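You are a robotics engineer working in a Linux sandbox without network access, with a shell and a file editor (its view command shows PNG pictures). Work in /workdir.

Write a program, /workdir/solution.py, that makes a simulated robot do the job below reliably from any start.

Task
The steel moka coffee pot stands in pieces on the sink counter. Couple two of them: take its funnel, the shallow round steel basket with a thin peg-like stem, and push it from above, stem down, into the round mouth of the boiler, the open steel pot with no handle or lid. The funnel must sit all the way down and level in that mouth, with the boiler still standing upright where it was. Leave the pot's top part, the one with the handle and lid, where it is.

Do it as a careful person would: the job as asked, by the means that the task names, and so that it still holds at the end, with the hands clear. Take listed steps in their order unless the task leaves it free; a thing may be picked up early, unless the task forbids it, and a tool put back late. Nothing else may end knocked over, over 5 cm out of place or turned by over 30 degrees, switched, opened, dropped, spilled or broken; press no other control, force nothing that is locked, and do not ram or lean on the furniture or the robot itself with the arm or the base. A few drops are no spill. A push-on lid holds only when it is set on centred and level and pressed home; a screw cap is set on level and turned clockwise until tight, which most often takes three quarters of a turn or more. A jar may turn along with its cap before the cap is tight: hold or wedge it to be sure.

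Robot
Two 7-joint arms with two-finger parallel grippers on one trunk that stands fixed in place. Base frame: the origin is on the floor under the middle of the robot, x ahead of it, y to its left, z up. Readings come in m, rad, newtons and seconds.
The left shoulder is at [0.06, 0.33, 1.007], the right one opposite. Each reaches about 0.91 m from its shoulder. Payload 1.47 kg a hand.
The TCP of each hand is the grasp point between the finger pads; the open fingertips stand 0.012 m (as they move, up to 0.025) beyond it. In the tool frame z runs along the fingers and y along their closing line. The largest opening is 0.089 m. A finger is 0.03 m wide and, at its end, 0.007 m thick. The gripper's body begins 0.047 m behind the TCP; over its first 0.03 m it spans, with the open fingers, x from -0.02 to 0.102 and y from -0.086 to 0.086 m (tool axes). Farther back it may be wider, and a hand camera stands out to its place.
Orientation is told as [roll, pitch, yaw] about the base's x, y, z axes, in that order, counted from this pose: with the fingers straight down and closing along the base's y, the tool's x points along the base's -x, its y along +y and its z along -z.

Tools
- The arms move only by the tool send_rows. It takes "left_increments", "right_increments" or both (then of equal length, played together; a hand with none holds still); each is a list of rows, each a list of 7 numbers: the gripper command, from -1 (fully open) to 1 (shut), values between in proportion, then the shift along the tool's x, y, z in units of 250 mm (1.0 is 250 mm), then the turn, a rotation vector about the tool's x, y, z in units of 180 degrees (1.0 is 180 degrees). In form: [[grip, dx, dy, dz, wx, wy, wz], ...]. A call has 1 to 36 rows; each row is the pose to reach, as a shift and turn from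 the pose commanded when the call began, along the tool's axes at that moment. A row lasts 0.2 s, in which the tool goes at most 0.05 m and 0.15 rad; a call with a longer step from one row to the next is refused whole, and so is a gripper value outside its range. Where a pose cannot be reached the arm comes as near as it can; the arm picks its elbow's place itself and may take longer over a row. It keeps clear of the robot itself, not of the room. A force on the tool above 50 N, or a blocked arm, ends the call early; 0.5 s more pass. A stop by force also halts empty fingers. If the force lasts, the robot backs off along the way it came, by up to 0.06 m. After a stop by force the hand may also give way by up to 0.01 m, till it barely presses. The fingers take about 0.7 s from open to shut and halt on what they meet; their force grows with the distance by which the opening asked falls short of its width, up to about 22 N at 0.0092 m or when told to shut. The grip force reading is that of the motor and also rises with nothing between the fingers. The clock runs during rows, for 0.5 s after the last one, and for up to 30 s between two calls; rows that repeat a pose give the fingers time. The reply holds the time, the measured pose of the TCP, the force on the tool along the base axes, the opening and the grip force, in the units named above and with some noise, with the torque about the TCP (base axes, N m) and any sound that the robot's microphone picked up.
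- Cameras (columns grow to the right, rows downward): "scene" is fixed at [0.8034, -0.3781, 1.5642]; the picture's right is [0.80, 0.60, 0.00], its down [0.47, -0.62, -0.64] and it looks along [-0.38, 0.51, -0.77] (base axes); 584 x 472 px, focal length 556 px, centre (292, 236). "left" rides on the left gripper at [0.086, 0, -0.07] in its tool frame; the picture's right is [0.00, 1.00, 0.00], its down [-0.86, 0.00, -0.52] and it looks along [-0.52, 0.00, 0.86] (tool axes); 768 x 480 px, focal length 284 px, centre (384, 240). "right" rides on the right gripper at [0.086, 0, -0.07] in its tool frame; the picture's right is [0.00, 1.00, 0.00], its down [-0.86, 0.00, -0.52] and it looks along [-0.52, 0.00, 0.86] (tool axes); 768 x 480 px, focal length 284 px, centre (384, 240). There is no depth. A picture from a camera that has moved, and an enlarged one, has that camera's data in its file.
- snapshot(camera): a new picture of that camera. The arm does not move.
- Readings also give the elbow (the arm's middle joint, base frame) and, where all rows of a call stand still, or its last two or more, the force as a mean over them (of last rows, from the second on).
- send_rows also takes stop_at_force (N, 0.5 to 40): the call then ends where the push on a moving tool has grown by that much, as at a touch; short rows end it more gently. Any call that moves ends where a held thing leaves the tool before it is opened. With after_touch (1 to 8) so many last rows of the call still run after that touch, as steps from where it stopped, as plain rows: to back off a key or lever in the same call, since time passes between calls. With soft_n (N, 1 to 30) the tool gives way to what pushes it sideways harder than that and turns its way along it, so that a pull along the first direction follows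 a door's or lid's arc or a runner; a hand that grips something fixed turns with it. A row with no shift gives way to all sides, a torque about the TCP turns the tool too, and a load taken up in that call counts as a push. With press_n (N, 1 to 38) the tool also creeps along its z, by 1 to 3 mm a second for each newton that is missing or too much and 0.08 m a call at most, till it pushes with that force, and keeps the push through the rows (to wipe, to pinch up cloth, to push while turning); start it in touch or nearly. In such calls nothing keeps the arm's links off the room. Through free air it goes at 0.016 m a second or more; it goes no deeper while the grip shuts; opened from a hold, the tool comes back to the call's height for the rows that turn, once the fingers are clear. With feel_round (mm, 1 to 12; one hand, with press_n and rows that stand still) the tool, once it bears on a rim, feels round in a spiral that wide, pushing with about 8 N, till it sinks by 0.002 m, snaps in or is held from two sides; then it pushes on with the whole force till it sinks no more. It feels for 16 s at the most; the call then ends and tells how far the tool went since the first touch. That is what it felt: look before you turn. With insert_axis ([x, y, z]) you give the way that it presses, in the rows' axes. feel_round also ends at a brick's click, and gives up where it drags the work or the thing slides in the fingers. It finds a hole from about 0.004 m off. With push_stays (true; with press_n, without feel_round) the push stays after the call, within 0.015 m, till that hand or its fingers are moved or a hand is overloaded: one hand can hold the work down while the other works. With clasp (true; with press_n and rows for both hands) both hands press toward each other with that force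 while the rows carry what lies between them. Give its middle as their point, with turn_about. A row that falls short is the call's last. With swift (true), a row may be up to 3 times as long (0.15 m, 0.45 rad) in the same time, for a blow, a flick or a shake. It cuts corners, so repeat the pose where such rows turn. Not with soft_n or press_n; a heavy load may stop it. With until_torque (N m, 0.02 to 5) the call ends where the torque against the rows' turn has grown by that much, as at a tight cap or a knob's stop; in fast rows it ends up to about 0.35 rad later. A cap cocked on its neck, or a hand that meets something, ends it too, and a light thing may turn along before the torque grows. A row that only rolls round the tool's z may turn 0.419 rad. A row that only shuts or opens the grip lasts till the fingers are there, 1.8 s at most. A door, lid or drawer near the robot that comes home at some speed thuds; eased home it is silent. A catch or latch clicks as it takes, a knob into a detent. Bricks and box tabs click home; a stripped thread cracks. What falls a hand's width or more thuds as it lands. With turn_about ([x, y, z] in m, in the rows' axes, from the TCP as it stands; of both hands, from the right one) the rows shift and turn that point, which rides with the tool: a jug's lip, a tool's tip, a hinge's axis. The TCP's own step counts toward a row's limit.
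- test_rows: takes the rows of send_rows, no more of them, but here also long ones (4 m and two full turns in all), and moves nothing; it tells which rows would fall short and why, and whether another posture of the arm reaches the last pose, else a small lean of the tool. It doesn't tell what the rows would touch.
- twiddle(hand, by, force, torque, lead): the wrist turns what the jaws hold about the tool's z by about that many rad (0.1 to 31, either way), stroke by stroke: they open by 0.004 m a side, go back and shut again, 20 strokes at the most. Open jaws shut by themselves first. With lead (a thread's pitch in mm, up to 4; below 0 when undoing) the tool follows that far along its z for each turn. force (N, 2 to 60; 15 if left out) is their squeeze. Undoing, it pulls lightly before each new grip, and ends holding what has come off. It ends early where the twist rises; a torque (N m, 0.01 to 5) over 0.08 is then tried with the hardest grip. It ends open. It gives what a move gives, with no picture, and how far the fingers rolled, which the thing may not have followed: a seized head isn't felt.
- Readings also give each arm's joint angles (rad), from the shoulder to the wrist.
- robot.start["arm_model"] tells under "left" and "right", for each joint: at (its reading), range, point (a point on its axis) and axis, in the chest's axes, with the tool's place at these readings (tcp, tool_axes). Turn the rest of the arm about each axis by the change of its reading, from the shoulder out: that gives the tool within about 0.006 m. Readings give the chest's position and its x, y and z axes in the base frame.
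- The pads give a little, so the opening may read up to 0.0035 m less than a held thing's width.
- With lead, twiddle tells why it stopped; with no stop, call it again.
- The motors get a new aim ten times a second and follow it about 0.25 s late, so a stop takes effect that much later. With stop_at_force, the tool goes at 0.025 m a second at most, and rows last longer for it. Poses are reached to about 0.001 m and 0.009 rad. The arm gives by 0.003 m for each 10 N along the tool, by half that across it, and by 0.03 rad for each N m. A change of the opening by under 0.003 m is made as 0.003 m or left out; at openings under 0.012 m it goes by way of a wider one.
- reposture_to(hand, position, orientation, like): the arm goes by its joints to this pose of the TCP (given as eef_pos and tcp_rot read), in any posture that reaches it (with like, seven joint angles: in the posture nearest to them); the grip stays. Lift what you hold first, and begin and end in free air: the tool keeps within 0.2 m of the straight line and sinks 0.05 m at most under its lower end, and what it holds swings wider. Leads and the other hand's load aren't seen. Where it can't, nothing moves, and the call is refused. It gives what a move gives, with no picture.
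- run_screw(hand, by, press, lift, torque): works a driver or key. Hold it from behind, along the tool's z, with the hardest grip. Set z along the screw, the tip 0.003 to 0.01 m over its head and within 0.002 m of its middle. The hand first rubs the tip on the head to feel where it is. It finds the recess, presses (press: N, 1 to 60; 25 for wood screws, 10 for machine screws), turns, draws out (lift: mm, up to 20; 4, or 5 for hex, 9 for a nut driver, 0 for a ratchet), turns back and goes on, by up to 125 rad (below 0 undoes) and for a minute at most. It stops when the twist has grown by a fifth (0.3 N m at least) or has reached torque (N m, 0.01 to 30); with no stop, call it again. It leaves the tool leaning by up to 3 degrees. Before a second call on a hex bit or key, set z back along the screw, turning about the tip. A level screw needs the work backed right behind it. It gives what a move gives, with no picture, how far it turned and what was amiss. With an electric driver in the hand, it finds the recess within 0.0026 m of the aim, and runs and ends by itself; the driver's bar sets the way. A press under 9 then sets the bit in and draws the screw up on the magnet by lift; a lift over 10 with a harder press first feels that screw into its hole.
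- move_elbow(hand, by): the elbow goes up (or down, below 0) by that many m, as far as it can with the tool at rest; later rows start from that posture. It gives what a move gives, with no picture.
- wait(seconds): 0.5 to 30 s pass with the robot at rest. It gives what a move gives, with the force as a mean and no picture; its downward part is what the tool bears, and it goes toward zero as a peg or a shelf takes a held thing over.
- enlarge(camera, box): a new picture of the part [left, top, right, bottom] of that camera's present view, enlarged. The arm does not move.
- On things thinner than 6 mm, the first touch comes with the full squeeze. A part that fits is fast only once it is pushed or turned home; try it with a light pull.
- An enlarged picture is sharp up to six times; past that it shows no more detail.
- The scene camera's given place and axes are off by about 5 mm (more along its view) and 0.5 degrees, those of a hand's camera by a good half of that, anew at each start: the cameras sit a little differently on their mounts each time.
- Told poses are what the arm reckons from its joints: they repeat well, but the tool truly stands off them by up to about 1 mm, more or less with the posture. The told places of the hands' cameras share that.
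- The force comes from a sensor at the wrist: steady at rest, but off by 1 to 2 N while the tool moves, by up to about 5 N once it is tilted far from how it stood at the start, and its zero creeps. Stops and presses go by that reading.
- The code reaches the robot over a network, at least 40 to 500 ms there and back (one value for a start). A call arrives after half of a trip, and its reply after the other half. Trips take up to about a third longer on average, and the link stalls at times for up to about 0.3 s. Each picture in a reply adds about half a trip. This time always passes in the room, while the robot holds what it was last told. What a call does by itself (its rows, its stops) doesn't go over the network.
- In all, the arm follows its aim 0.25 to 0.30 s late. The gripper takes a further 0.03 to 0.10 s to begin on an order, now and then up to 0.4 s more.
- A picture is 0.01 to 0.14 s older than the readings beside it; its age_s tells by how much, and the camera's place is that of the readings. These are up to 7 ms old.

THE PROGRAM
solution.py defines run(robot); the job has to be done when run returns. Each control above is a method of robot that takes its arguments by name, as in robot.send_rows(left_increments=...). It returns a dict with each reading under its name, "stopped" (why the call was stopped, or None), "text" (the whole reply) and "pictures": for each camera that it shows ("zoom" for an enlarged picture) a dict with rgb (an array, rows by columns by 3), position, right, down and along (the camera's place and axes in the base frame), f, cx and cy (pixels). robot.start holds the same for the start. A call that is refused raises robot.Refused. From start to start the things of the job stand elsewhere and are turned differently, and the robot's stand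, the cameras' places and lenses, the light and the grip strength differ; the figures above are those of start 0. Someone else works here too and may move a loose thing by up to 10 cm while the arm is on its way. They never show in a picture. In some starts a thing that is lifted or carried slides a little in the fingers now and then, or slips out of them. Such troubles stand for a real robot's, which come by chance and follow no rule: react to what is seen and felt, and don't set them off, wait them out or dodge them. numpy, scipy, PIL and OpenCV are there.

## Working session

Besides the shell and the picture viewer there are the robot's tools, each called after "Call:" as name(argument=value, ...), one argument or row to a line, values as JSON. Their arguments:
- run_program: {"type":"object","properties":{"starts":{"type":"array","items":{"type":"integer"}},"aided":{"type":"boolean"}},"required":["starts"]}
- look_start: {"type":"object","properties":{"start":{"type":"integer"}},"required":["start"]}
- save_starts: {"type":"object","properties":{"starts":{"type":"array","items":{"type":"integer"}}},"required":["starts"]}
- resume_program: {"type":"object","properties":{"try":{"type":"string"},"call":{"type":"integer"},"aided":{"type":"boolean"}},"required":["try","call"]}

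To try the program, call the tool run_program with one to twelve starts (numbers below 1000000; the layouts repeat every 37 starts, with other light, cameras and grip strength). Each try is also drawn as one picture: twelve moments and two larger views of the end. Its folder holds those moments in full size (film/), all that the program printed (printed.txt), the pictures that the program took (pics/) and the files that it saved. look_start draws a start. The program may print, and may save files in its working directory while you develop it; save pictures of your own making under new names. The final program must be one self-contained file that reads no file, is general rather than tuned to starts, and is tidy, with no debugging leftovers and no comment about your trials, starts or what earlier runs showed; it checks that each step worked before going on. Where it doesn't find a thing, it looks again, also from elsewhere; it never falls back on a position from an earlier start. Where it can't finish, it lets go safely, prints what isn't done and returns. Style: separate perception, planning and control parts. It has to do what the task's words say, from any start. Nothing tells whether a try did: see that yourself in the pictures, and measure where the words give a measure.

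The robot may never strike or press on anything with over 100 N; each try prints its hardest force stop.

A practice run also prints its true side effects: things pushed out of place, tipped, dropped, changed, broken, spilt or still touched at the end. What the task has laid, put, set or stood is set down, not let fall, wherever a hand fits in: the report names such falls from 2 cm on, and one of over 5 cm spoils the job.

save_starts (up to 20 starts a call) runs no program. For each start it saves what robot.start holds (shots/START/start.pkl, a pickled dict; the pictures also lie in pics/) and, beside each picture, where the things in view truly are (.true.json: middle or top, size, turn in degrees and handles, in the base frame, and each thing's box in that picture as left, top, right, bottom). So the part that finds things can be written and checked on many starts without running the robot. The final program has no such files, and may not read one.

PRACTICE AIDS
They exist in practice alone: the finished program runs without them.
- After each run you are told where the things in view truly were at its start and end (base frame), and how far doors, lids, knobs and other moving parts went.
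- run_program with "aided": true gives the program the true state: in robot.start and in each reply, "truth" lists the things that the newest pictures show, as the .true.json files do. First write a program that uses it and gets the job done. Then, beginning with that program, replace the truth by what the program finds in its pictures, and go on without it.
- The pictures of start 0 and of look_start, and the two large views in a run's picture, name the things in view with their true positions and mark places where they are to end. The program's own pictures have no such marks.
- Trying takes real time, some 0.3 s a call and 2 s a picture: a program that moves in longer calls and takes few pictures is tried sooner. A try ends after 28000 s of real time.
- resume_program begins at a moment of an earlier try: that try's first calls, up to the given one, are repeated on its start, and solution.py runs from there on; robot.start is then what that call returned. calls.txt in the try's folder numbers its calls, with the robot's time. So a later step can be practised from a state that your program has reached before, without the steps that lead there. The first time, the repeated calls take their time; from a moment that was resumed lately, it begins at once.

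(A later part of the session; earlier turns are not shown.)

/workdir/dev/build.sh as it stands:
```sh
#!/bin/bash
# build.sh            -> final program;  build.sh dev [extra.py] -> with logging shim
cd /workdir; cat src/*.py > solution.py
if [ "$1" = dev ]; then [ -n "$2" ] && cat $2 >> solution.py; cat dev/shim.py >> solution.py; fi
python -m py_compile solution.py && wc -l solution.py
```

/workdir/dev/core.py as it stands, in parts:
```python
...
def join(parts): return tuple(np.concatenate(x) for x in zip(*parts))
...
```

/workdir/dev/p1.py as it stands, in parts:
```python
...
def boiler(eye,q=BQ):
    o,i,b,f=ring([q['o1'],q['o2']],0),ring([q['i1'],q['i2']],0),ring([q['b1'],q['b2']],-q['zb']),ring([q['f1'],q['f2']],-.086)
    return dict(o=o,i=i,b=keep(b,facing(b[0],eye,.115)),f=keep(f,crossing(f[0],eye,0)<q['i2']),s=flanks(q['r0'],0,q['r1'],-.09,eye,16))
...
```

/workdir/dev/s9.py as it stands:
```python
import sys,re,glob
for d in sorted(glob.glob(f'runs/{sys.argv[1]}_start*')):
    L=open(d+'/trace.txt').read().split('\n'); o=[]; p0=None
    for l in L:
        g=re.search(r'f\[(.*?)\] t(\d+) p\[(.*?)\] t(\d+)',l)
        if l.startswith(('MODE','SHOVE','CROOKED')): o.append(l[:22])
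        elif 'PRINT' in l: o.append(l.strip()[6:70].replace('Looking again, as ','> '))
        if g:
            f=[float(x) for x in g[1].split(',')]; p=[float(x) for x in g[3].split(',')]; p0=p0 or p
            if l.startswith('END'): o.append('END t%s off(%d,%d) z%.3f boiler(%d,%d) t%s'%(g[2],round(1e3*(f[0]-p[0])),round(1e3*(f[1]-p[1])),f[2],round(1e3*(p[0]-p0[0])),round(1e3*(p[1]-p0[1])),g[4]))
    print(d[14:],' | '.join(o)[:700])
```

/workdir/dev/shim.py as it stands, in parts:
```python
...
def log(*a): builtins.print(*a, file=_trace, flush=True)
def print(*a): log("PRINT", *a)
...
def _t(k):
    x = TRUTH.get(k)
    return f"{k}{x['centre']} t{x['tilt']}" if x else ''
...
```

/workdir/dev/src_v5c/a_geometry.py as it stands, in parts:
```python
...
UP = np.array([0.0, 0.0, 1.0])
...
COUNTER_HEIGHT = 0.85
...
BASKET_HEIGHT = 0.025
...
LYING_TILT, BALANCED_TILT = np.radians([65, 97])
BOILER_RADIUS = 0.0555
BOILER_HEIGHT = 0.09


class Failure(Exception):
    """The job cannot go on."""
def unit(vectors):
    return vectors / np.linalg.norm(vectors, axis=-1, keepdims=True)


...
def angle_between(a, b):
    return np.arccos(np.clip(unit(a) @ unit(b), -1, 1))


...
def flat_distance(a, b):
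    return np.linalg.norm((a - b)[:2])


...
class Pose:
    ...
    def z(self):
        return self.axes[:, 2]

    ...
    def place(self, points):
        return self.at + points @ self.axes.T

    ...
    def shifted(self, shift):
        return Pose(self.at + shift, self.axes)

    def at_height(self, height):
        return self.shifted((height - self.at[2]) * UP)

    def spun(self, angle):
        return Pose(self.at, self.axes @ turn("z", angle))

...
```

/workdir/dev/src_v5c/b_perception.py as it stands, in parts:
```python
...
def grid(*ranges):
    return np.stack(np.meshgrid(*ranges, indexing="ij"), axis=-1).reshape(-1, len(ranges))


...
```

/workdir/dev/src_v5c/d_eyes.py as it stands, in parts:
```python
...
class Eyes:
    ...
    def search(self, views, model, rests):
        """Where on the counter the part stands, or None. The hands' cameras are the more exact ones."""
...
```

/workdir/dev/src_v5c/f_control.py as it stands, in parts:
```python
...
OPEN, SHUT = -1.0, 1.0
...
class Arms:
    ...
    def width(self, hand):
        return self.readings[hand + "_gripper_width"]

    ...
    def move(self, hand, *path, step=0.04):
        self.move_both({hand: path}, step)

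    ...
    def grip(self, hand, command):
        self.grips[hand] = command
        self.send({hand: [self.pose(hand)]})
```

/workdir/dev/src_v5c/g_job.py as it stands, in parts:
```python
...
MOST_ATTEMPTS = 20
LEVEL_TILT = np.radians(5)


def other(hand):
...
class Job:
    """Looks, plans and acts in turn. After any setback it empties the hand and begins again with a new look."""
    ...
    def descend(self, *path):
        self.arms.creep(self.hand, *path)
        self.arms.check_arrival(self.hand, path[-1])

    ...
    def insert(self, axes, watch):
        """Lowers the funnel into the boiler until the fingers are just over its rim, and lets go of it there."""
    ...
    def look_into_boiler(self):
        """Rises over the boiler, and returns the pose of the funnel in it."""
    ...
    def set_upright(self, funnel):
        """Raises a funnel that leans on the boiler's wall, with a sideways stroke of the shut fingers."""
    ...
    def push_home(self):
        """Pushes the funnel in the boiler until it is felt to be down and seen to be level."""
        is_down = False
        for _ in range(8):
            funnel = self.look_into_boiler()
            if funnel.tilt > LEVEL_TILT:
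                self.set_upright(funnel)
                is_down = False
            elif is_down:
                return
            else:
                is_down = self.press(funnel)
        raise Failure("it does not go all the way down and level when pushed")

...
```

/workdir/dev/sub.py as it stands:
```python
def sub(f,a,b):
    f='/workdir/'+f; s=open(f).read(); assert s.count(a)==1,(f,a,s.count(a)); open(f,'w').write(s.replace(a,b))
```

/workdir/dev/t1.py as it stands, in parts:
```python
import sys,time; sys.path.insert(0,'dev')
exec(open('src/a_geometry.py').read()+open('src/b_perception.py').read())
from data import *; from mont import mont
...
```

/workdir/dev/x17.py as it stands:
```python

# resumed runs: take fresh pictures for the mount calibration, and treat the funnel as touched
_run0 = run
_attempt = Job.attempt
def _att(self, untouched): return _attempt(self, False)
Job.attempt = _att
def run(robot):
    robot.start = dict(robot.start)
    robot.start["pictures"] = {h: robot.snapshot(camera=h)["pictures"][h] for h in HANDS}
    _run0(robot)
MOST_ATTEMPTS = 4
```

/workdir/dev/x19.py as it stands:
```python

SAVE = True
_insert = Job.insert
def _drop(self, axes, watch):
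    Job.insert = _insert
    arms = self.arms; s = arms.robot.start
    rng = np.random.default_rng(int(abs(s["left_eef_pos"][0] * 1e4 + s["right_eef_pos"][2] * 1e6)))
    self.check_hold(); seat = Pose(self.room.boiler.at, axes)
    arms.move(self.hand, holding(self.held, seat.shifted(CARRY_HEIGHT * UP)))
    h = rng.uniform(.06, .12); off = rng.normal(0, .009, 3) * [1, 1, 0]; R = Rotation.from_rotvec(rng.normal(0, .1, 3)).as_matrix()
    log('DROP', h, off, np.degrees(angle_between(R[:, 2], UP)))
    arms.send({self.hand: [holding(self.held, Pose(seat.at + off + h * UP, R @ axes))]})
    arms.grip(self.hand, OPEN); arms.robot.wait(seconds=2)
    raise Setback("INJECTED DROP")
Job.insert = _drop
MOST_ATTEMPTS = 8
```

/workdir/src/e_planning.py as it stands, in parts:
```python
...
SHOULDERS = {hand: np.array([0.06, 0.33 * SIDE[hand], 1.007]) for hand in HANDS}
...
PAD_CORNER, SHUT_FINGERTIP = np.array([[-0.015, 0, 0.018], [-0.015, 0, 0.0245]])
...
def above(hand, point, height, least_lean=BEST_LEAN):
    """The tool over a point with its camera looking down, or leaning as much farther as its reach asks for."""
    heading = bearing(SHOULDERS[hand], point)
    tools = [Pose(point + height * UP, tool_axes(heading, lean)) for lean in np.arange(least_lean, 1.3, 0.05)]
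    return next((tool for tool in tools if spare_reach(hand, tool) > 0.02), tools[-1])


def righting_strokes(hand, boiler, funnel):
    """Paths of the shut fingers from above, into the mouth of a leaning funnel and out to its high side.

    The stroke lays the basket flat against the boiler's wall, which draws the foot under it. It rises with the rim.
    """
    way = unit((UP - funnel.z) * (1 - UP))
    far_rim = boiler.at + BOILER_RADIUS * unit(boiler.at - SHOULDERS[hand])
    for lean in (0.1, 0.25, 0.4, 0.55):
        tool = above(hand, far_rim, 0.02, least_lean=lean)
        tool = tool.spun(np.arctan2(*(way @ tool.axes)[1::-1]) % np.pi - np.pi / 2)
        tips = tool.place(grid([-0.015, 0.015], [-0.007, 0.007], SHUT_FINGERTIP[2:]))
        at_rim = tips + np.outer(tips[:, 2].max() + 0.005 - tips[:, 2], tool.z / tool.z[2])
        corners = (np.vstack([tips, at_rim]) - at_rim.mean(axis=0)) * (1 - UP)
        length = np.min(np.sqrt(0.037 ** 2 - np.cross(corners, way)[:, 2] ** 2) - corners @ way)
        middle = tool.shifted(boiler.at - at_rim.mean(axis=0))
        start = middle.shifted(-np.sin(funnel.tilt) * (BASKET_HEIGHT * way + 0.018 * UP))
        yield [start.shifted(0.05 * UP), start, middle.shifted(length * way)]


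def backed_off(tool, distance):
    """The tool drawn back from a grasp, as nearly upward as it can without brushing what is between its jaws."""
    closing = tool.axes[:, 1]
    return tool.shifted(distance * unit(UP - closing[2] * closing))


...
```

```bash
cd /workdir && cat > dev/s10.py <<'E'
import sys,re
for d in sys.argv[1:]:
    t=open(f'runs/{d}/trace.txt').read(); t=t.split('INJECTED')[-1]
    last=None;o=[]
    for l in t.split('\n'):
        g=re.search(r'f\[(.*?)\] t(\d+) p\[(.*?)\] t(\d+)',l)
        if 'PRINT' in l: o.append(l.strip()[6:50])
        elif g:
            f=[float(x) for x in g[1].split(',')]; p=[float(x) for x in g[3].split(',')]
            if last is None: p0=p
            s='t%s off(%d,%d) b(%d,%d)t%s'%(g[2],round(1e3*(f[0]-p[0])),round(1e3*(f[1]-p[1])),round(1e3*(p[0]-p0[0])),round(1e3*(p[1]-p0[1])),g[4])
            if s!=last: o.append(l.split()[0]+':'+s)
            if 'stopped' in l: o.append('STOP'+l.split()[0])
            last=s
        m=re.search(r'see \w+ funnel ([\d.]+) .* tilt ([\d.]+)',l)
        if m: o.append('<%s>'%m[2])
    print(d,' | '.join(o)[:1500])
E
python dev/s10.py 051_start1041 051_start1048 051_start1037; grep "a move was stopped" runs/051_start1048/trace.txt | cut -c1-250; sed -n '/INJECTED/,$p' runs/051_start1041/trace.txt | cut -c1-170 | sed -n 16,48p
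```

```text
051_start1041 34:t47 off(11,7) b(0,0)t0 | <47.3> | <45.6> | 54:t12 off(9,1) b(3,2)t0 | 55:t19 off(6,1) b(3,2)t0 | <18.2> | 63:t3 off(6,0) b(3,2)t0 | 64:t11 off(4,-1) b(3,2)t0 | <10.3> | 72:t4 off(6,-1) b(3,2)t0 | <3.9> | STOP79 | 80:t4 off(6,-1) b(4,2)t0 | 81:t9 off(2,-2) b(4,2)t0 | <8.7> | 89:t5 off(7,-2) b(4,1)t0 | 90:t10 off(3,-2) b(4,1)t0 | <9.1> | 98:t5 off(6,-2) b(6,1)t0 | 99:t10 off(2,-2) b(6,1)t0 | <9.5> | 107:t5 off(6,-2) b(6,0)t0 | 108:t9 off(2,-2) b(6,0)t0 | <8.3> | 116:t5 off(5,-3) b(7,0)t0 | 117:t8 off(2,-3) b(7,0)t0 | Not done: the funnel is not seated in the bo
051_start1048 72:t47 off(3,-12) b(0,0)t0 | <47.2> | <47.0> | 92:t6 off(4,-5) b(0,-6)t0 | 93:t10 off(3,-2) b(0,-6)t0 | <8.9> | 101:t5 off(6,-5) b(3,-8)t0 | 102:t10 off(4,-1) b(3,-9)t0 | <9.0> | 110:t4 off(5,-4) b(7,-11)t0 | <3.8> | 117:t5 off(5,-4) b(7,-11)t0 | STOP117 | 118:t4 off(5,-4) b(7,-11)t0 | 119:t5 off(5,-5) b(7,-11)t0 | <3.5> | The funnel sits all the way down and level i
051_start1037 1:t0 off(22,173) b(0,0)t0 | <0.0> | <0.0> | <0.0> | <0.0> | <0.0> | 26:t1 off(22,173) b(0,0)t0 | 27:t1 off(21,173) b(0,0)t0 | <0.8> | 29:t1 off(2,1) b(0,0)t0 | <0.5> | 33:t0 off(0,-2) b(0,0)t0 | <0.1> | 35:t4 off(0,-4) b(0,0)t0 | 36:t11 off(-1,-4) b(0,0)t0 | <10.4> | 43:t3 off(-4,-4) b(-2,-8)t0 | <4.4> | 50:t3 off(-3,-4) b(-2,-8)t0 | STOP50 | 51:t3 off(-4,-4) b(-2,-8)t0 | <4.3> | The funnel sits all the way down and level i
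PRINT Looking again, as a move was stopped: stopped in row 4 (left hand): the held thing left the tool; the commanded pose is now the measured one.
    49 see left boiler 0.93 [0.7116 0.0044 0.9364] tilt 0.0 err [-1.4  0.4 -3.6]
    49 see left funnel 0.76 [ 0.6954 -0.0058  0.9088] tilt 45.6 err [-3.1  0.3 -8.3]
51 t=65.8 l 1 [0.7122 0.0041 1.0132] F [0.1, -0.3, 0.1] w 0.0 22.4 f[0.724, 0.011, 0.887] t47 p[0.713, 0.004, 0.895] t0  
52 t=67.5 l 4 [ 0.6924 -0.0032  0.9835] F [0.0, -0.2, 0.2] w 0.0 22.1 f[0.724, 0.011, 0.887] t47 p[0.713, 0.004, 0.895] t0  
53 t=70.4 l 11 [ 0.6926 -0.0035  0.9334] F [-0.1, -0.2, 0.3] w 0.0 22.6 f[0.724, 0.011, 0.887] t47 p[0.713, 0.004, 0.895] t0  
54 t=75.5 l 22 [0.7261 0.0196 0.9455] F [-1.0, -0.3, 0.0] w 0.0 22.2 f[0.725, 0.007, 0.898] t12 p[0.716, 0.006, 0.895] t0  
55 t=77.9 l 8 [0.7141 0.0115 1.0018] F [0.3, -0.2, 0.1] w 0.0 22.8 f[0.722, 0.007, 0.897] t19 p[0.716, 0.006, 0.895] t0  
56 t=79.4 l 1 [0.7143 0.0116 1.0018] F [0.2, -0.1, 0.2] w 0.0887 0.0 f[0.722, 0.007, 0.897] t19 p[0.716, 0.006, 0.895] t0  
57 t=81.1 l 5 [0.7119 0.0041 1.0127] F [-0.3, 0.0, 0.0] w 0.0887 0.1 f[0.722, 0.007, 0.897] t19 p[0.716, 0.006, 0.895] t0  
    58 see left boiler 0.93 [0.7145 0.0068 0.9367] tilt 0.0 err [-1.5  0.8 -3.3]
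    58 see left funnel 0.88 [0.7074 0.0058 0.9343] tilt 18.2 err [-1.2  0.3 -3.6]
60 t=84.7 l 1 [0.7118 0.0046 1.0118] F [0.2, 0.1, -0.1] w 0.0 21.5 f[0.722, 0.007, 0.897] t19 p[0.716, 0.006, 0.895] t0  
61 t=87.0 l 8 [0.702  0.008  0.9916] F [0.3, 0.0, -0.1] w 0.0 21.3 f[0.722, 0.007, 0.897] t19 p[0.716, 0.006, 0.895] t0  
62 t=89.7 l 10 [0.7018 0.008  0.9424] F [-0.2, 0.0, 0.1] w 0.0 20.6 f[0.722, 0.007, 0.897] t19 p[0.716, 0.006, 0.895] t0  
63 t=93.8 l 16 [0.732  0.0116 0.9468] F [-0.6, 0.1, -0.3] w 0.0 21.9 f[0.722, 0.006, 0.901] t3 p[0.716, 0.006, 0.895] t0  
64 t=95.9 l 7 [0.722  0.01   1.0048] F [-0.2, 0.2, -0.4] w 0.0 21.9 f[0.72, 0.005, 0.897] t11 p[0.716, 0.006, 0.895] t0  
65 t=97.4 l 1 [0.7218 0.0107 1.005 ] F [0.5, 0.0, 0.4] w 0.0887 0.1 f[0.72, 0.005, 0.897] t11 p[0.716, 0.006, 0.895] t0  
66 t=99.9 l 9 [0.7147 0.0063 1.0118] F [-0.2, 0.0, 0.0] w 0.0887 0.0 f[0.72, 0.005, 0.897] t11 p[0.716, 0.006, 0.895] t0  
    67 see left boiler 0.9 [0.7151 0.0066 0.9374] tilt 0.0 err [-0.9  0.6 -2.6]
    67 see left funnel 0.91 [0.7113 0.0074 0.9374] tilt 10.3 err [-1.2  0.8 -1.9]
69 t=103.5 l 1 [0.7155 0.007  1.012 ] F [0.1, -0.1, 0.1] w 0.0 22.5 f[0.72, 0.005, 0.897] t11 p[0.716, 0.006, 0.895] t0  
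70 t=106.4 l 11 [0.7047 0.0099 0.9964] F [0.2, -0.1, 0.0] w 0.0 22.8 f[0.72, 0.005, 0.897] t11 p[0.716, 0.006, 0.895] t0  
71 t=109.1 l 10 [0.7057 0.0101 0.9471] F [0.2, 0.0, 0.3] w 0.0 22.8 f[0.72, 0.005, 0.897] t11 p[0.716, 0.006, 0.895] t0  
72 t=112.6 l 14 [0.731  0.0041 0.9489] F [-0.4, 0.5, -0.1] w 0.0 22.5 f[0.722, 0.005, 0.897] t4 p[0.716, 0.006, 0.895] t0  
73 t=114.7 l 7 [0.7226 0.0065 1.0083] F [-0.2, -0.3, -0.2] w 0.0 22.5 f[0.722, 0.005, 0.897] t4 p[0.716, 0.006, 0.895] t0  
74 t=116.2 l 1 [0.7227 0.0065 1.0085] F [-0.4, -0.3, 0.0] w 0.0887 0.0 f[0.722, 0.005, 0.897] t4 p[0.716, 0.006, 0.895] t0  
75 t=119.4 l 12 [0.7155 0.007  1.0122] F [0.1, 0.1, 0.1] w 0.0887 0.2 f[0.722, 0.005, 0.897] t4 p[0.716, 0.006, 0.895] t0  
    76 see left boiler 0.84 [0.713  0.0071 0.9333] tilt 0.0 err [-3.   1.1 -6.7]
    76 see left funnel 0.68 [0.7169 0.0076 0.9332] tilt 3.9 err [-2.8  0.7 -6.7]
77 t=122.9 l 1 [0.7147 0.0067 1.0125] F [0.0, 0.3, 0.2] w 0.0 22.5 f[0.722, 0.005, 0.897] t4 p[0.716, 0.006, 0.895] t0  
78 t=124.2 l 3 [0.7151 0.0082 0.9813] F [0.0, -0.3, 0.3] w 0.0 22.6 f[0.722, 0.005, 0.897] t4 p[0.716, 0.006, 0.895] t0  
79 t=129.6 l 28 [0.7155 0.0081 0.9432] F [-0.1, -0.2, 0.9] w 0.0 21.6 f[0.722, 0.005, 0.897] t4 p[0.716, 0.006, 0.895] t0 stopped in row 23 (left hand): the force on the 
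80 t=130.9 l 3 [0.7187 0.0057 0.9437] F [-1.4, 0.9, 2.4] w 0.0 22.5 f[0.723, 0.005, 0.897] t4 p[0.717, 0.006, 0.895] t0  
```

```bash
cd /workdir && python - <<'E'
import sys; sys.path.insert(0,'dev')
from sub import sub
sub('src/e_planning.py','np.sqrt(0.037 ** 2','np.sqrt(BOILER_BORE ** 2')
sub('src/a_geometry.py','BOILER_RADIUS = 0.0555\n','BOILER_RADIUS = 0.0555\nBOILER_BORE = 0.04\n')
E
dev/build.sh dev dev/x19.py
```

```text
1246 solution.py
```

Call:
run_program(
  starts=[1041,1048,1027,1032,1033,1025,1024,1034],
  aided=true,
)

```text
start 1041: the program ran to its end; ended at 219 s after 122 calls; force stops 0; side effects: none; picture: runs/052_start1041/film.png
truly, at the start (base frame, m): moka funnel middle [0.805, 0.235, 0.893], turned 177.0 degrees; moka pot middle [0.713, 0.004, 0.895], turned 117.0 degrees
truly, at the end (base frame, m): moka funnel middle [0.747, 0.007, 0.897], turned 162.0 degrees; sponge middle [0.631, -0.379, 0.87]; moka lid middle [0.8, -0.3, 0.976], turned to -0.0 degrees (shut 0.0, open 100.0)
truly, parts that move: moka lid turns from 0 (shut) to 100 (open) degrees: -0 at the start, -0 to -0 on the way, -0 at the end; kettle lid turns from 0 (shut) to 82 (open) degrees: -0 at the start, -0 to -0 on the way, -0 at the end; kettle switch turns from 0 (shut) to 14 (open) degrees: 0 at the start, 0 to 0 on the way, 0 at the end

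start 1048: the program ran to its end; ended at 94 s after 57 calls; force stops 0; side effects: none; picture: runs/052_start1048/film.png
truly, at the start (base frame, m): moka funnel middle [0.665, 0.203, 0.893], turned 180.0 degrees; moka pot middle [0.679, -0.103, 0.895], turned 40.0 degrees; sponge middle [0.581, -0.329, 0.87]; moka lid middle [0.75, -0.25, 0.976], turned to -0.0 degrees (shut 0.0, open 100.0)
truly, at the end (base frame, m): moka funnel middle [0.68, -0.104, 0.897], turned 179.0 degrees; sponge middle [0.581, -0.329, 0.87]; moka lid middle [0.75, -0.25, 0.976], turned to -0.0 degrees (shut 0.0, open 100.0); moka pot middle [0.679, -0.103, 0.895], turned 40.0 degrees; moka top middle [0.775, -0.25, 0.909], turned 0.0 degrees
truly, parts that move: moka lid turns from 0 (shut) to 100 (open) degrees: -0 at the start, -0 to -0 on the way, -0 at the end; kettle switch turns from 0 (shut) to 14 (open) degrees: 0 at the start, 0 to 0 on the way, 0 at the end; kettle lid turns from 0 (shut) to 82 (open) degrees: -0 at the start, -0 to -0 on the way, -0 at the end

start 1027: the program ran to its end; ended at 183 s after 113 calls; force stops 0; side effects: none; picture: runs/052_start1027/film.png
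truly, at the start (base frame, m): moka funnel middle [0.733, 0.108, 0.893], turned 41.0 degrees; moka pot middle [0.6, -0.073, 0.895], turned 70.0 degrees; moka lid middle [0.65, -0.4, 0.976], turned to -0.0 degrees (shut 0.0, open 100.0); kettle lid middle [0.784, -0.178, 1.065], turned to -0.0 degrees (shut 0.0, open 82.0); sponge middle [0.481, -0.479, 0.87]
truly, at the end (base frame, m): moka funnel middle [0.602, -0.094, 0.897], turned 9.0 degrees; moka lid middle [0.65, -0.4, 0.976], turned to -0.0 degrees (shut 0.0, open 100.0); moka pot middle [0.602, -0.09, 0.895], turned 65.0 degrees; kettle lid middle [0.784, -0.178, 1.065], turned to -0.0 degrees (shut 0.0, open 82.0); sponge middle [0.481, -0.479, 0.87]; moka top middle [0.675, -0.4, 0.909], turned 0.0 degrees; sink tap middle [0.803, 0.36, 1.053], turned to 0.0 degrees (shut 0.0, open 120.0); electric kettle middle [0.789, -0.205, 0.966], turned -80.0 degrees
truly, parts that move: moka lid turns from 0 (shut) to 100 (open) degrees: -0 at the start, -0 to -0 on the way, -0 at the end; kettle lid turns from 0 (shut) to 82 (open) degrees: -0 at the start, -0 to -0 on the way, -0 at the end; sink tap turns from 0 (shut) to 120 (open) degrees: 0 at the start, 0 to 0 on the way, 0 at the end; kettle switch turns from 0 (shut) to 14 (open) degrees: 0 at the start, 0 to 0 on the way, 0 at the end

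start 1032: the program ran to its end; ended at 147 s after 83 calls; force stops 0; side effects: none; picture: runs/052_start1032/film.png
truly, at the start (base frame, m): moka funnel middle [0.771, 0.055, 0.893], turned 103.0 degrees; moka pot top [0.667, -0.294, 0.854], turned 18.0 degrees; moka pot middle [0.667, -0.294, 0.895], turned 18.0 degrees
truly, at the end (base frame, m): moka funnel middle [0.655, -0.327, 0.897], turned 38.0 degrees; moka pot middle [0.657, -0.324, 0.895], turned 7.0 degrees; moka lid middle [0.75, -0.45, 0.976], turned to -0.0 degrees (shut 0.0, open 100.0); sponge middle [0.581, -0.529, 0.87]
truly, parts that move: moka lid turns from 0 (shut) to 100 (open) degrees: -0 at the start, -0 to -0 on the way, -0 at the end; kettle lid turns from 0 (shut) to 82 (open) degrees: -0 at the start, -0 to -0 on the way, -0 at the end; kettle switch turns from 0 (shut) to 14 (open) degrees: 0 at the start, 0 to 0 on the way, 0 at the end; sink tap turns from 0 (shut) to 120 (open) degrees: 0 at the start, 0 to 0 on the way, 0 at the end

start 1033: the program ran to its end; ended at 78 s after 56 calls; force stops 0; side effects: none; picture: runs/052_start1033/film.png
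truly, at the start (base frame, m): moka funnel middle [0.758, 0.088, 0.893], turned 20.0 degrees; moka pot top [0.748, -0.3, 0.854], turned 82.0 degrees; moka pot middle [0.748, -0.3, 0.895], turned 82.0 degrees; sponge middle [0.631, -0.529, 0.87]
truly, at the end (base frame, m): moka funnel middle [0.745, -0.297, 0.897], turned -27.0 degrees; moka pot top [0.748, -0.3, 0.854], turned 82.0 degrees; moka pot middle [0.748, -0.3, 0.895], turned 82.0 degrees
truly, parts that move: moka lid turns from 0 (shut) to 100 (open) degrees: -0 at the start, -0 to -0 on the way, -0 at the end; kettle lid turns from 0 (shut) to 82 (open) degrees: -0 at the start, -0 to -0 on the way, -0 at the end; kettle switch turns from 0 (shut) to 14 (open) degrees: 0 at the start, 0 to 0 on the way, 0 at the end

start 1025: the program ran to its end; ended at 119 s after 76 calls; force stops 0; side effects: none; picture: runs/052_start1025/film.png
truly, at the start (base frame, m): moka funnel middle [0.708, 0.238, 0.893], turned 41.0 degrees; sponge middle [0.631, -0.329, 0.87]
truly, at the end (base frame, m): moka funnel middle [0.702, 0.046, 0.897], turned 31.0 degrees; moka pot top [0.706, 0.047, 0.854], turned -70.0 degrees; sponge middle [0.631, -0.329, 0.87]; moka lid middle [0.8, -0.25, 0.976], turned to -0.0 degrees (shut 0.0, open 100.0)
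truly, parts that move: moka lid turns from 0 (shut) to 100 (open) degrees: -0 at the start, -0 to -0 on the way, -0 at the end; kettle lid turns from 0 (shut) to 82 (open) degrees: -0 at the start, -0 to -0 on the way, -0 at the end; kettle switch turns from 0 (shut) to 14 (open) degrees: 0 at the start, 0 to 0 on the way, 0 at the end; sink tap turns from 0 (shut) to 120 (open) degrees: 0 at the start, 0 to 0 on the way, 0 at the end

start 1024: the program ran to its end; ended at 117 s after 67 calls; force stops 0; side effects: none; picture: runs/052_start1024/film.png
truly, at the start (base frame, m): moka funnel middle [0.734, 0.011, 0.893], turned -85.0 degrees; moka pot middle [0.647, -0.134, 0.895], turned -13.0 degrees
truly, at the end (base frame, m): moka funnel middle [0.658, -0.127, 0.897], turned -66.0 degrees; moka lid middle [0.7, -0.4, 0.976], turned to -0.0 degrees (shut 0.0, open 100.0); moka pot middle [0.652, -0.13, 0.895], turned -11.0 degrees; sponge middle [0.531, -0.479, 0.87]; moka top middle [0.725, -0.4, 0.909], turned 0.0 degrees; kettle lid middle [0.834, -0.178, 1.065], turned to -0.0 degrees (shut 0.0, open 82.0)
truly, parts that move: moka lid turns from 0 (shut) to 100 (open) degrees: -0 at the start, -0 to -0 on the way, -0 at the end; kettle lid turns from 0 (shut) to 82 (open) degrees: -0 at the start, -0 to -0 on the way, -0 at the end; kettle switch turns from 0 (shut) to 14 (open) degrees: 0 at the start, 0 to 0 on the way, 0 at the end; sink tap turns from 0 (shut) to 120 (open) degrees: 0 at the start, 0 to 0 on the way, 0 at the end

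start 1034: the program ran to its end; ended at 238 s after 122 calls; force stops 0; side effects: moka pot was pushed out of place; picture: runs/052_start1034/film.png
truly, at the start (base frame, m): moka funnel middle [0.77, 0.211, 0.893], turned 15.0 degrees; moka pot middle [0.707, 0.058, 0.895], turned -137.0 degrees; sponge middle [0.631, -0.379, 0.87]
truly, at the end (base frame, m): moka funnel middle [0.728, 0.006, 0.897], turned -2.0 degrees; moka pot top [0.725, 0.01, 0.854], turned -135.0 degrees; sponge middle [0.631, -0.379, 0.87]; moka lid middle [0.8, -0.3, 0.976], turned to -0.0 degrees (shut 0.0, open 100.0)
truly, parts that move: moka lid turns from 0 (shut) to 100 (open) degrees: -0 at the start, -0 to -0 on the way, -0 at the end; kettle lid turns from 0 (shut) to 82 (open) degrees: -0 at the start, -0 to -0 on the way, -0 at the end; kettle switch turns from 0 (shut) to 14 (open) degrees: 0 at the start, 0 to 0 on the way, 0 at the end
```

```bash
cd /workdir && python dev/s10.py $(cd runs; ls -d 052_start*) | cut -c1-700; python dev/s9.py 052 | sed 's/.*END/END/'
```

```text
052_start1024 34:t49 off(11,6) b(0,0)t0 | <48.7> | <47.9> | 54:t3 off(5,3) b(5,4)t0 | <2.9> | STOP61 | 62:t3 off(6,3) b(5,4)t0 | <2.6> | The funnel sits all the way down and level i
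052_start1025 34:t46 off(-13,2) b(0,0)t0 | <45.6> | <45.3> | 54:t1 off(-7,0) b(-7,1)t7 | 55:t4 off(-5,1) b(-2,0)t0 | <6.0> | 63:t6 off(-4,-1) b(-8,2)t8 | 64:t2 off(-4,0) b(-2,2)t0 | <2.7> | 70:t2 off(-4,-1) b(-2,2)t0 | STOP70 | <2.4> | The funnel sits all the way down and level i
052_start1027 72:t50 off(5,-11) b(0,0)t0 | <49.5> | <49.3> | 92:t4 off(0,-6) b(4,-7)t0 | 93:t3 off(-1,-6) b(4,-7)t0 | <6.1> | 101:t1 off(0,-4) b(2,-17)t0 | <2.5> | 108:t1 off(1,-3) b(2,-17)t0 | STOP108 | 109:t1 off(0,-4) b(2,-17)t0 | <2.9> | The funnel sits all the way down and level i
052_start1032 33:t44 off(-6,-12) b(0,0)t0 | <44.0> | <44.1> | 53:t5 off(-3,-6) b(-5,-9)t0 | 54:t10 off(-2,-2) b(-5,-9)t0 | <9.5> | 62:t4 off(-2,-5) b(-10,-17)t0 | <5.4> | 71:t1 off(-3,-2) b(-10,-30)t0 | 72:t0 off(-2,-3) b(-10,-30)t0 | <1.4> | 78:t1 off(-2,-3) b(-10,-30)t0 | STOP78 | 79:t0 off(-2,-3) b(-10,-30)t0 | <1.4> | The funnel sits all the way down and level i
052_start1033 33:t1 off(-3,3) b(0,0)t0 | <1.2> | <0.9> | 51:t3 off(-2,2) b(0,0)t0 | STOP51 | 52:t1 off(-3,3) b(0,0)t0 | <1.4> | The funnel sits all the way down and level i
052_start1034 34:t21 off(2,-9) b(0,0)t0 | <21.8> | <21.4> | 54:t7 off(2,-8) b(2,-7)t0 | 55:t13 off(2,-4) b(2,-8)t0 | <13.7> | 63:t7 off(2,-7) b(4,-14)t0 | 64:t13 off(2,-5) b(4,-14)t0 | <9.5> | 72:t7 off(3,-7) b(6,-20)t0 | 73:t11 off(3,-4) b(6,-20)t0 | <10.6> | 81:t7 off(3,-7) b(9,-26)t0 | 82:t12 off(3,-4) b(9,-26)t0 | <10.8> | 90:t7 off(2,-7) b(12,-32)t0 | 91:t12 off(2,-3) b(12,-32)t0 | <6.9> | 99:t8 off(2,-8) b(14,-37)t0 | 100:t12 off(2,-4) b(14,-37)t0 | <11.4> | 108:t8 off(3,-8) b(16,-42)t0 | 109:t12 off(2,-5) b(16,-42)t0 | <11.8> | 117:t7 off(3,-7) b(18,-48)t0 | 118:t12 off(3,-4) b(18,-48)t0 | Not done: the funnel is not seated in the bo
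052_start1041 34:t17 off(7,2) b(0,0)t0 | <16.3> | <17.0> | 54:t7 off(8,0) b(5,0)t0 | 55:t16 off(7,1) b(5,0)t0 | <15.9> | 63:t8 off(7,1) b(10,0)t0 | 64:t13 off(5,1) b(10,0)t0 | <13.0> | 72:t8 off(8,0) b(14,1)t0 | 73:t12 off(5,1) b(14,1)t0 | <11.5> | 81:t8 off(8,0) b(17,1)t0 | 82:t12 off(4,1) b(17,1)t0 | <12.2> | 90:t8 off(7,0) b(21,1)t0 | 91:t12 off(4,1) b(21,1)t0 | <11.6> | 99:t7 off(8,1) b(24,1)t0 | 100:t12 off(4,1) b(24,1)t0 | <11.7> | 108:t7 off(7,1) b(27,1)t0 | 109:t11 off(4,1) b(27,1)t0 | <11.2> | 117:t7 off(7,1) b(30,1)t0 | 118:t11 off(4,2) b(30,1)t0 | Not done: the funnel is not seated in the bo
052_start1048 34:t0 off(0,-1) b(0,0)t0 | <0.4> | <1.0> | 52:t1 off(1,-1) b(0,0)t0 | STOP52 | 53:t0 off(1,-1) b(0,0)t0 | <1.4> | The funnel sits all the way down and level i
END t3 off(6,3) z0.897 boiler(5,4) t0
END t2 off(-4,-1) z0.897 boiler(-2,2) t0
END t1 off(0,-4) z0.897 boiler(2,-17) t0
END t0 off(-2,-3) z0.897 boiler(-10,-30) t0
END t1 off(-3,3) z0.897 boiler(0,0) t0
END t12 off(3,-4) z0.897 boiler(18,-48) t0
END t11 off(4,2) z0.897 boiler(30,1) t0
END t0 off(1,-1) z0.897 boiler(0,0) t0
```

```bash
cd /workdir && python - <<'E'
import sys; sys.path.insert(0,'dev')
from sub import sub
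s=open('src/e_planning.py').read()
a=s.index('def righting_strokes'); b=s.index('def backed_off')
s=s[:a]+'''def righting_strokes(hand, boiler, funnel):
    """Paths of the shut fingers from above, into the mouth of a leaning funnel and out to its high side.

    The stroke levers the basket flat against the boiler's wall, which draws the foot under it. The fingers rise
    with the rim and end barely dipped in, where their leverage is best.
    """
    way, mouth = unit((UP - funnel.z) * (1 - UP)), boiler.at_height(COUNTER_HEIGHT + BOILER_HEIGHT).at
    far_rim = mouth + BOILER_BORE * unit(mouth - SHOULDERS[hand])
    for lean, spin in product((0.05, 0.25, 0.45), (np.pi / 2, -np.pi / 2)):
        tool = above(hand, far_rim, 0.02, least_lean=lean).spun(spin)
        tips = tool.place(grid([-0.015, 0.015], [-0.007, 0.007], SHUT_FINGERTIP[2:]))
        at_rim = tips + np.outer(tips[:, 2].max() + 0.002 - tips[:, 2], tool.z / tool.z[2])
        corners = (np.vstack([tips, at_rim]) - at_rim.mean(axis=0)) * (1 - UP)
        length = np.min(np.sqrt(BOILER_BORE ** 2 - np.cross(corners, way)[:, 2] ** 2) - corners @ way)
        middle = tool.shifted(mouth - at_rim.mean(axis=0))
        start = middle.shifted(-np.sin(funnel.tilt) * (BASKET_HEIGHT * way + 0.02 * UP))
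        yield [start.shifted(0.05 * UP), start, middle.shifted(length * way)]


'''+s[b:]
open('src/e_planning.py','w').write(s)
sub('src/a_geometry.py','BOILER_BORE = 0.04\n','BOILER_BORE = 0.0385\n')
sub('src/g_job.py','''        is_down = False
        for _ in range(8):
            funnel = self.look_into_boiler()
            if funnel.tilt > LEVEL_TILT:
                self.set_upright(funnel)
''','''        is_down, stood = False, self.room.boiler.at
        for _ in range(8):
            funnel = self.look_into_boiler()
            if funnel.tilt > LEVEL_TILT:
                if flat_distance(self.room.boiler.at, stood) > MOST_SLIDE:
                    raise Failure("it leans, and the boiler slides when it is set upright")
                self.set_upright(funnel)
''')
sub('src/g_job.py','LEVEL_TILT = np.radians(5)\n','LEVEL_TILT = np.radians(5)\nMOST_SLIDE = 0.02\n')
E
dev/build.sh dev dev/x17.py
```

```text
1244 solution.py
```

Call:
resume_program(
  try="052_start1034",
  call=36,
  aided=true,
)

```text
start 1034: the program ran to its end; ended at 219 s after 73 calls; force stops 0; side effects: none; picture: runs/053_start1034/film.png
truly, at the start (base frame, m): moka funnel middle [0.77, 0.211, 0.893], turned 15.0 degrees; moka pot middle [0.707, 0.058, 0.895], turned -137.0 degrees; sponge middle [0.631, -0.379, 0.87]
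truly, at the end (base frame, m): moka funnel middle [0.705, 0.029, 0.897], turned 5.0 degrees; sponge middle [0.631, -0.379, 0.87]; moka lid middle [0.8, -0.3, 0.976], turned to -0.0 degrees (shut 0.0, open 100.0)
truly, parts that move: moka lid turns from 0 (shut) to 100 (open) degrees: -0 at the start, -0 to -0 on the way, -0 at the end; kettle lid turns from 0 (shut) to 82 (open) degrees: -0 at the start, -0 to -0 on the way, -0 at the end; gas bottle valve turns from 0 (shut) to 90 (open) degrees: 90 at the start, 90 to 90 on the way, 90 at the end; kettle switch turns from 0 (shut) to 14 (open) degrees: 0 at the start, 0 to 0 on the way, 0 at the end
```

Call:
resume_program(
  try="052_start1041",
  call=36,
  aided=true,
)

```text
start 1041: the program ran to its end; ended at 230 s after 88 calls; force stops 0; side effects: none; picture: runs/054_start1041/film.png
truly, at the start (base frame, m): moka funnel middle [0.805, 0.235, 0.893], turned 177.0 degrees; moka pot middle [0.713, 0.004, 0.895], turned 117.0 degrees
truly, at the end (base frame, m): moka funnel middle [0.726, 0.008, 0.897], turned 155.0 degrees; sponge middle [0.631, -0.379, 0.87]; moka lid middle [0.8, -0.3, 0.976], turned to -0.0 degrees (shut 0.0, open 100.0)
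truly, parts that move: moka lid turns from 0 (shut) to 100 (open) degrees: -0 at the start, -0 to -0 on the way, -0 at the end; kettle lid turns from 0 (shut) to 82 (open) degrees: -0 at the start, -0 to -0 on the way, -0 at the end; kettle switch turns from 0 (shut) to 14 (open) degrees: 0 at the start, 0 to 0 on the way, 0 at the end; gas bottle valve turns from 0 (shut) to 90 (open) degrees: 90 at the start, 90 to 90 on the way, 90 at the end
```

Call:
resume_program(
  try="052_start1032",
  call=35,
  aided=true,
)

```text
start 1032: the program ran to its end; ended at 185 s after 64 calls; force stops 0; side effects: none; picture: runs/055_start1032/film.png
truly, at the start (base frame, m): moka funnel middle [0.771, 0.055, 0.893], turned 103.0 degrees; moka pot top [0.667, -0.294, 0.854], turned 18.0 degrees; moka pot middle [0.667, -0.294, 0.895], turned 18.0 degrees
truly, at the end (base frame, m): moka funnel middle [0.655, -0.319, 0.897], turned 35.0 degrees; moka pot middle [0.657, -0.316, 0.895], turned 14.0 degrees; moka lid middle [0.75, -0.45, 0.976], turned to -0.0 degrees (shut 0.0, open 100.0); sponge middle [0.581, -0.529, 0.87]
truly, parts that move: moka lid turns from 0 (shut) to 100 (open) degrees: -0 at the start, -0 to -0 on the way, -0 at the end; kettle lid turns from 0 (shut) to 82 (open) degrees: -0 at the start, -0 to -0 on the way, -0 at the end; kettle switch turns from 0 (shut) to 14 (open) degrees: 0 at the start, 0 to 0 on the way, 0 at the end; sink tap turns from 0 (shut) to 120 (open) degrees: 0 at the start, 0 to 0 on the way, 0 at the end
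```

```bash
cd /workdir && python dev/s10.py $(cd runs; ls -d 05[345]_start*) | cut -c1-700
```

```text
053_start1034 10:t21 off(2,-9) b(0,0)t0 | <21.8> | <21.4> | 21:t7 off(-1,-7) b(0,-2)t0 | 22:t11 off(0,-5) b(0,-2)t0 | <10.0> | 30:t7 off(-2,-7) b(0,-7)t0 | 31:t11 off(0,-5) b(0,-7)t0 | <10.5> | 39:t8 off(-2,-7) b(-1,-11)t0 | 40:t11 off(-1,-4) b(-1,-11)t0 | <10.6> | 48:t8 off(-2,-7) b(-1,-16)t0 | 49:t12 off(-1,-4) b(-1,-16)t0 | <10.5> | 57:t8 off(-2,-7) b(-1,-20)t0 | 58:t12 off(-1,-4) b(-1,-20)t0 | <10.7> | 66:t8 off(-3,-7) b(-1,-25)t0 | 67:t12 off(-1,-4) b(-1,-25)t0 | <10.7> | Not done: the funnel is not seated in the bo
054_start1041 10:t17 off(7,2) b(0,0)t0 | <16.5> | <16.7> | 21:t8 off(7,2) b(2,0)t0 | 22:t12 off(4,2) b(2,0)t0 | <12.2> | 30:t7 off(7,1) b(3,1)t0 | 31:t12 off(4,2) b(3,1)t0 | <11.4> | 39:t6 off(7,0) b(5,1)t0 | 40:t10 off(3,2) b(5,1)t0 | <10.0> | 48:t6 off(7,-1) b(6,2)t0 | 49:t11 off(4,0) b(6,2)t0 | <10.3> | 57:t6 off(7,0) b(7,2)t0 | 58:t11 off(4,1) b(7,2)t0 | <10.4> | 66:t6 off(7,0) b(8,2)t0 | 67:t11 off(4,2) b(8,2)t0 | <10.3> | 75:t5 off(7,0) b(9,2)t0 | 76:t5 off(7,1) b(9,2)t0 | <4.1> | 82:t6 off(7,0) b(9,2)t0 | STOP82 | 83:t5 off(6,1) b(10,2)t0 | 84:t10 off(3,2) b(10,2)t0 | Not done: the funnel is not seated in the bo
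055_start1032 3:t44 off(-6,-12) b(0,0)t0 | <44.1> | <44.1> | 21:t7 off(-3,-7) b(-2,-4)t0 | 22:t11 off(-1,-4) b(-2,-4)t0 | <10.7> | 30:t7 off(-3,-7) b(-4,-8)t0 | 31:t11 off(-2,-4) b(-4,-8)t0 | <10.1> | 39:t6 off(-3,-6) b(-6,-13)t0 | 40:t11 off(-2,-3) b(-6,-13)t0 | <10.5> | 48:t6 off(-4,-6) b(-8,-18)t0 | 49:t11 off(-2,-3) b(-8,-18)t0 | <10.3> | 57:t6 off(-4,-6) b(-10,-22)t0 | 58:t11 off(-2,-3) b(-10,-22)t0 | <10.5> | Not done: the funnel is not seated in the bo
```

```bash
cd /workdir; cat dev/x17.py > dev/x21.py && cat >> dev/x21.py <<'E'
MOST_ATTEMPTS = 1
_su0 = Job.set_upright
def _su(self, funnel):
    if funnel.tilt > .4: return _su0(self, funnel)
    hand = self.hand; way = unit((UP - funnel.z) * (1 - UP)); mouth = self.room.boiler.at_height(.94).at
    tool = above(hand, mouth, 0, least_lean=0.0); log('lean', np.degrees(angle_between(tool.z, -UP)))
    tool = tool.spun(np.arctan2(*(way @ tool.axes)[1::-1]) % np.pi - np.pi / 2)
    tool = tool.shifted(0.04 * way + (0.0245 - 0.015) * UP)
    self.arms.grip(hand, 0.2)
    self.arms.move(hand, tool.shifted(0.04 * UP), step=0.02); self.descend(tool)
    for g in (0.4, 0.5, 0.6, 0.7, 0.8, 1.0):
        self.arms.grip(hand, g); log('  g', g, self.arms.width(hand), _t('f'), _t('p'))
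    self.arms.move(hand, self.tool.shifted(0.003 * UP)); log('  up', _t('f'), _t('p'))
    self.arms.move(hand, self.tool.shifted(-0.003 * UP)); log('  down', _t('f'), _t('p'))
    self.arms.grip(hand, 0.2); log('  open', _t('f'), _t('p'))
    self.arms.move(hand, tool.shifted(0.05 * UP), step=0.02); self.arms.grip(hand, OPEN); log('  away', _t('f'), _t('p'))
Job.set_upright = _su
E
dev/build.sh dev dev/x21.py; grep -n "^2[2-4] " runs/055_start1032/trace.txt | cut -c1-100; sed -n 55,60p runs/055_start1032/calls.txt
```

```text
1261 solution.py
19:22 t=85.4 r 8 [ 0.6614 -0.3009  1.0175] F [0.3, -0.1, 0.0] w 0.0 22.3 f[0.664, -0.302, 0.897] t11
20:23 t=86.9 r 1 [ 0.6614 -0.3005  1.018 ] F [0.3, 0.2, 0.1] w 0.0888 0.1 f[0.664, -0.302, 0.897] t1
21:24 t=90.6 r 14 [ 0.6668 -0.2932  1.014 ] F [0.1, 0.4, -0.3] w 0.0888 0.0 f[0.664, -0.302, 0.897] 
55 78.0 s send_rows
56 83.0 s send_rows
57 85.4 s send_rows
58 86.9 s send_rows
59 90.6 s send_rows
60 90.8 s snapshot
```

Call:
resume_program(
  try="055_start1032",
  call=59,
  aided=true,
)

```text
start 1032: the program ran to its end; ended at 242 s after 89 calls; force stops 0; side effects: none; picture: runs/056_start1032/film.png
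truly, at the start (base frame, m): moka funnel middle [0.771, 0.055, 0.893], turned 103.0 degrees; moka pot top [0.667, -0.294, 0.854], turned 18.0 degrees; moka pot middle [0.667, -0.294, 0.895], turned 18.0 degrees
truly, at the end (base frame, m): moka funnel middle [0.655, -0.308, 0.897], turned 53.0 degrees; moka pot top [0.657, -0.302, 0.854], turned 16.0 degrees; moka pot middle [0.657, -0.302, 0.895], turned 16.0 degrees; moka lid middle [0.75, -0.45, 0.976], turned to -0.0 degrees (shut 0.0, open 100.0); sponge middle [0.581, -0.529, 0.87]
truly, parts that move: moka lid turns from 0 (shut) to 100 (open) degrees: -0 at the start, -0 to -0 on the way, -0 at the end; kettle lid turns from 0 (shut) to 82 (open) degrees: -0 at the start, -0 to -0 on the way, -0 at the end; kettle switch turns from 0 (shut) to 14 (open) degrees: 0 at the start, 0 to 0 on the way, 0 at the end
```

```bash
cd /workdir && grep -E "^  (g|up|down|open|away)|lean|PRINT|END|see.*funnel" runs/056_start1032/trace.txt | cut -c1-150 | head -50
```

```text
    13 see right funnel 0.94 [ 0.667  -0.2939  0.9393] tilt 10.9 err [-0.9  1.   0.1]
    16 see right funnel 0.9 [ 0.6667 -0.2942  0.9389] tilt 10.7 err [-1.   0.7 -0.3]
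lean 0.0
  g 0.4 0.0264 f[0.663, -0.303, 0.897] t10 p[0.665, -0.298, 0.895] t0
  g 0.5 0.0224 f[0.662, -0.304, 0.897] t8 p[0.665, -0.298, 0.895] t0
  g 0.6 0.0176 f[0.661, -0.305, 0.897] t7 p[0.665, -0.298, 0.895] t0
  g 0.7 0.014 f[0.661, -0.306, 0.897] t7 p[0.664, -0.299, 0.895] t0
  g 0.8 0.0128 f[0.662, -0.304, 0.899] t3 p[0.663, -0.299, 0.895] t0
  g 1.0 0.012 f[0.662, -0.304, 0.9] t3 p[0.664, -0.298, 0.898] t3
  up f[0.661, -0.303, 0.9] t2 p[0.664, -0.296, 0.898] t4
  down f[0.662, -0.303, 0.9] t2 p[0.664, -0.297, 0.898] t4
  open f[0.662, -0.302, 0.897] t9 p[0.663, -0.299, 0.895] t0
  away f[0.662, -0.302, 0.897] t9 p[0.663, -0.299, 0.895] t0
    32 see right funnel 0.88 [ 0.6636 -0.2949  0.9387] tilt 8.7 err [-1.   1.2 -0.8]
lean 0.0
  g 0.4 0.0264 f[0.662, -0.302, 0.897] t8 p[0.663, -0.299, 0.895] t0
  g 0.5 0.0224 f[0.661, -0.305, 0.897] t5 p[0.663, -0.299, 0.895] t0
  g 0.6 0.0176 f[0.661, -0.305, 0.897] t5 p[0.663, -0.299, 0.895] t0
  g 0.7 0.0136 f[0.661, -0.306, 0.897] t5 p[0.663, -0.3, 0.895] t0
  g 0.8 0.012 f[0.661, -0.306, 0.898] t3 p[0.662, -0.301, 0.895] t0
  g 1.0 0.0112 f[0.66, -0.306, 0.899] t3 p[0.662, -0.3, 0.896] t2
  up f[0.661, -0.305, 0.901] t2 p[0.663, -0.299, 0.899] t2
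  down f[0.661, -0.305, 0.899] t2 p[0.664, -0.3, 0.897] t2
  open f[0.661, -0.307, 0.897] t5 p[0.663, -0.301, 0.895] t0
  away f[0.661, -0.307, 0.897] t5 p[0.663, -0.301, 0.895] t0
    48 see right funnel 0.84 [ 0.6622 -0.3028  0.9387] tilt 5.8 err [-1.2  0.5 -1. ]
lean 0.0
  g 0.4 0.0268 f[0.661, -0.307, 0.897] t5 p[0.663, -0.301, 0.895] t0
  g 0.5 0.022 f[0.661, -0.307, 0.897] t5 p[0.663, -0.301, 0.895] t0
  g 0.6 0.018 f[0.66, -0.306, 0.897] t5 p[0.663, -0.301, 0.895] t0
  g 0.7 0.014 f[0.658, -0.306, 0.897] t5 p[0.661, -0.301, 0.895] t0
  g 0.8 0.0128 f[0.658, -0.306, 0.898] t3 p[0.659, -0.3, 0.895] t1
  g 1.0 0.0128 f[0.658, -0.306, 0.898] t3 p[0.659, -0.3, 0.896] t1
  up f[0.659, -0.305, 0.9] t2 p[0.66, -0.299, 0.898] t2
  down f[0.659, -0.305, 0.899] t2 p[0.66, -0.299, 0.897] t2
  open f[0.658, -0.307, 0.897] t4 p[0.659, -0.3, 0.895] t0
  away f[0.658, -0.307, 0.897] t4 p[0.659, -0.3, 0.895] t0
    64 see right funnel 0.83 [ 0.6588 -0.3027  0.9387] tilt 5.8 err [-0.9  0.3 -1.1]
lean 0.0
  g 0.4 0.0264 f[0.658, -0.307, 0.897] t4 p[0.659, -0.3, 0.895] t0
  g 0.5 0.0224 f[0.658, -0.307, 0.897] t4 p[0.659, -0.3, 0.895] t0
  g 0.6 0.0172 f[0.657, -0.306, 0.897] t4 p[0.659, -0.3, 0.895] t0
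  g 0.7 0.0136 f[0.656, -0.306, 0.897] t3 p[0.658, -0.301, 0.895] t0
  g 0.8 0.0112 f[0.655, -0.307, 0.897] t3 p[0.658, -0.302, 0.895] t0
  g 1.0 0.0108 f[0.654, -0.306, 0.898] t3 p[0.657, -0.301, 0.896] t1
  up f[0.655, -0.305, 0.899] t2 p[0.658, -0.3, 0.897] t1
  down f[0.655, -0.306, 0.898] t2 p[0.658, -0.301, 0.896] t1
  open f[0.655, -0.307, 0.897] t4 p[0.657, -0.302, 0.895] t0
  away f[0.655, -0.307, 0.897] t4 p[0.657, -0.302, 0.895] t0
    80 see right funnel 0.87 [ 0.655  -0.3037  0.9386] tilt 4.5 err [-1.1  0.2 -1.2]
```

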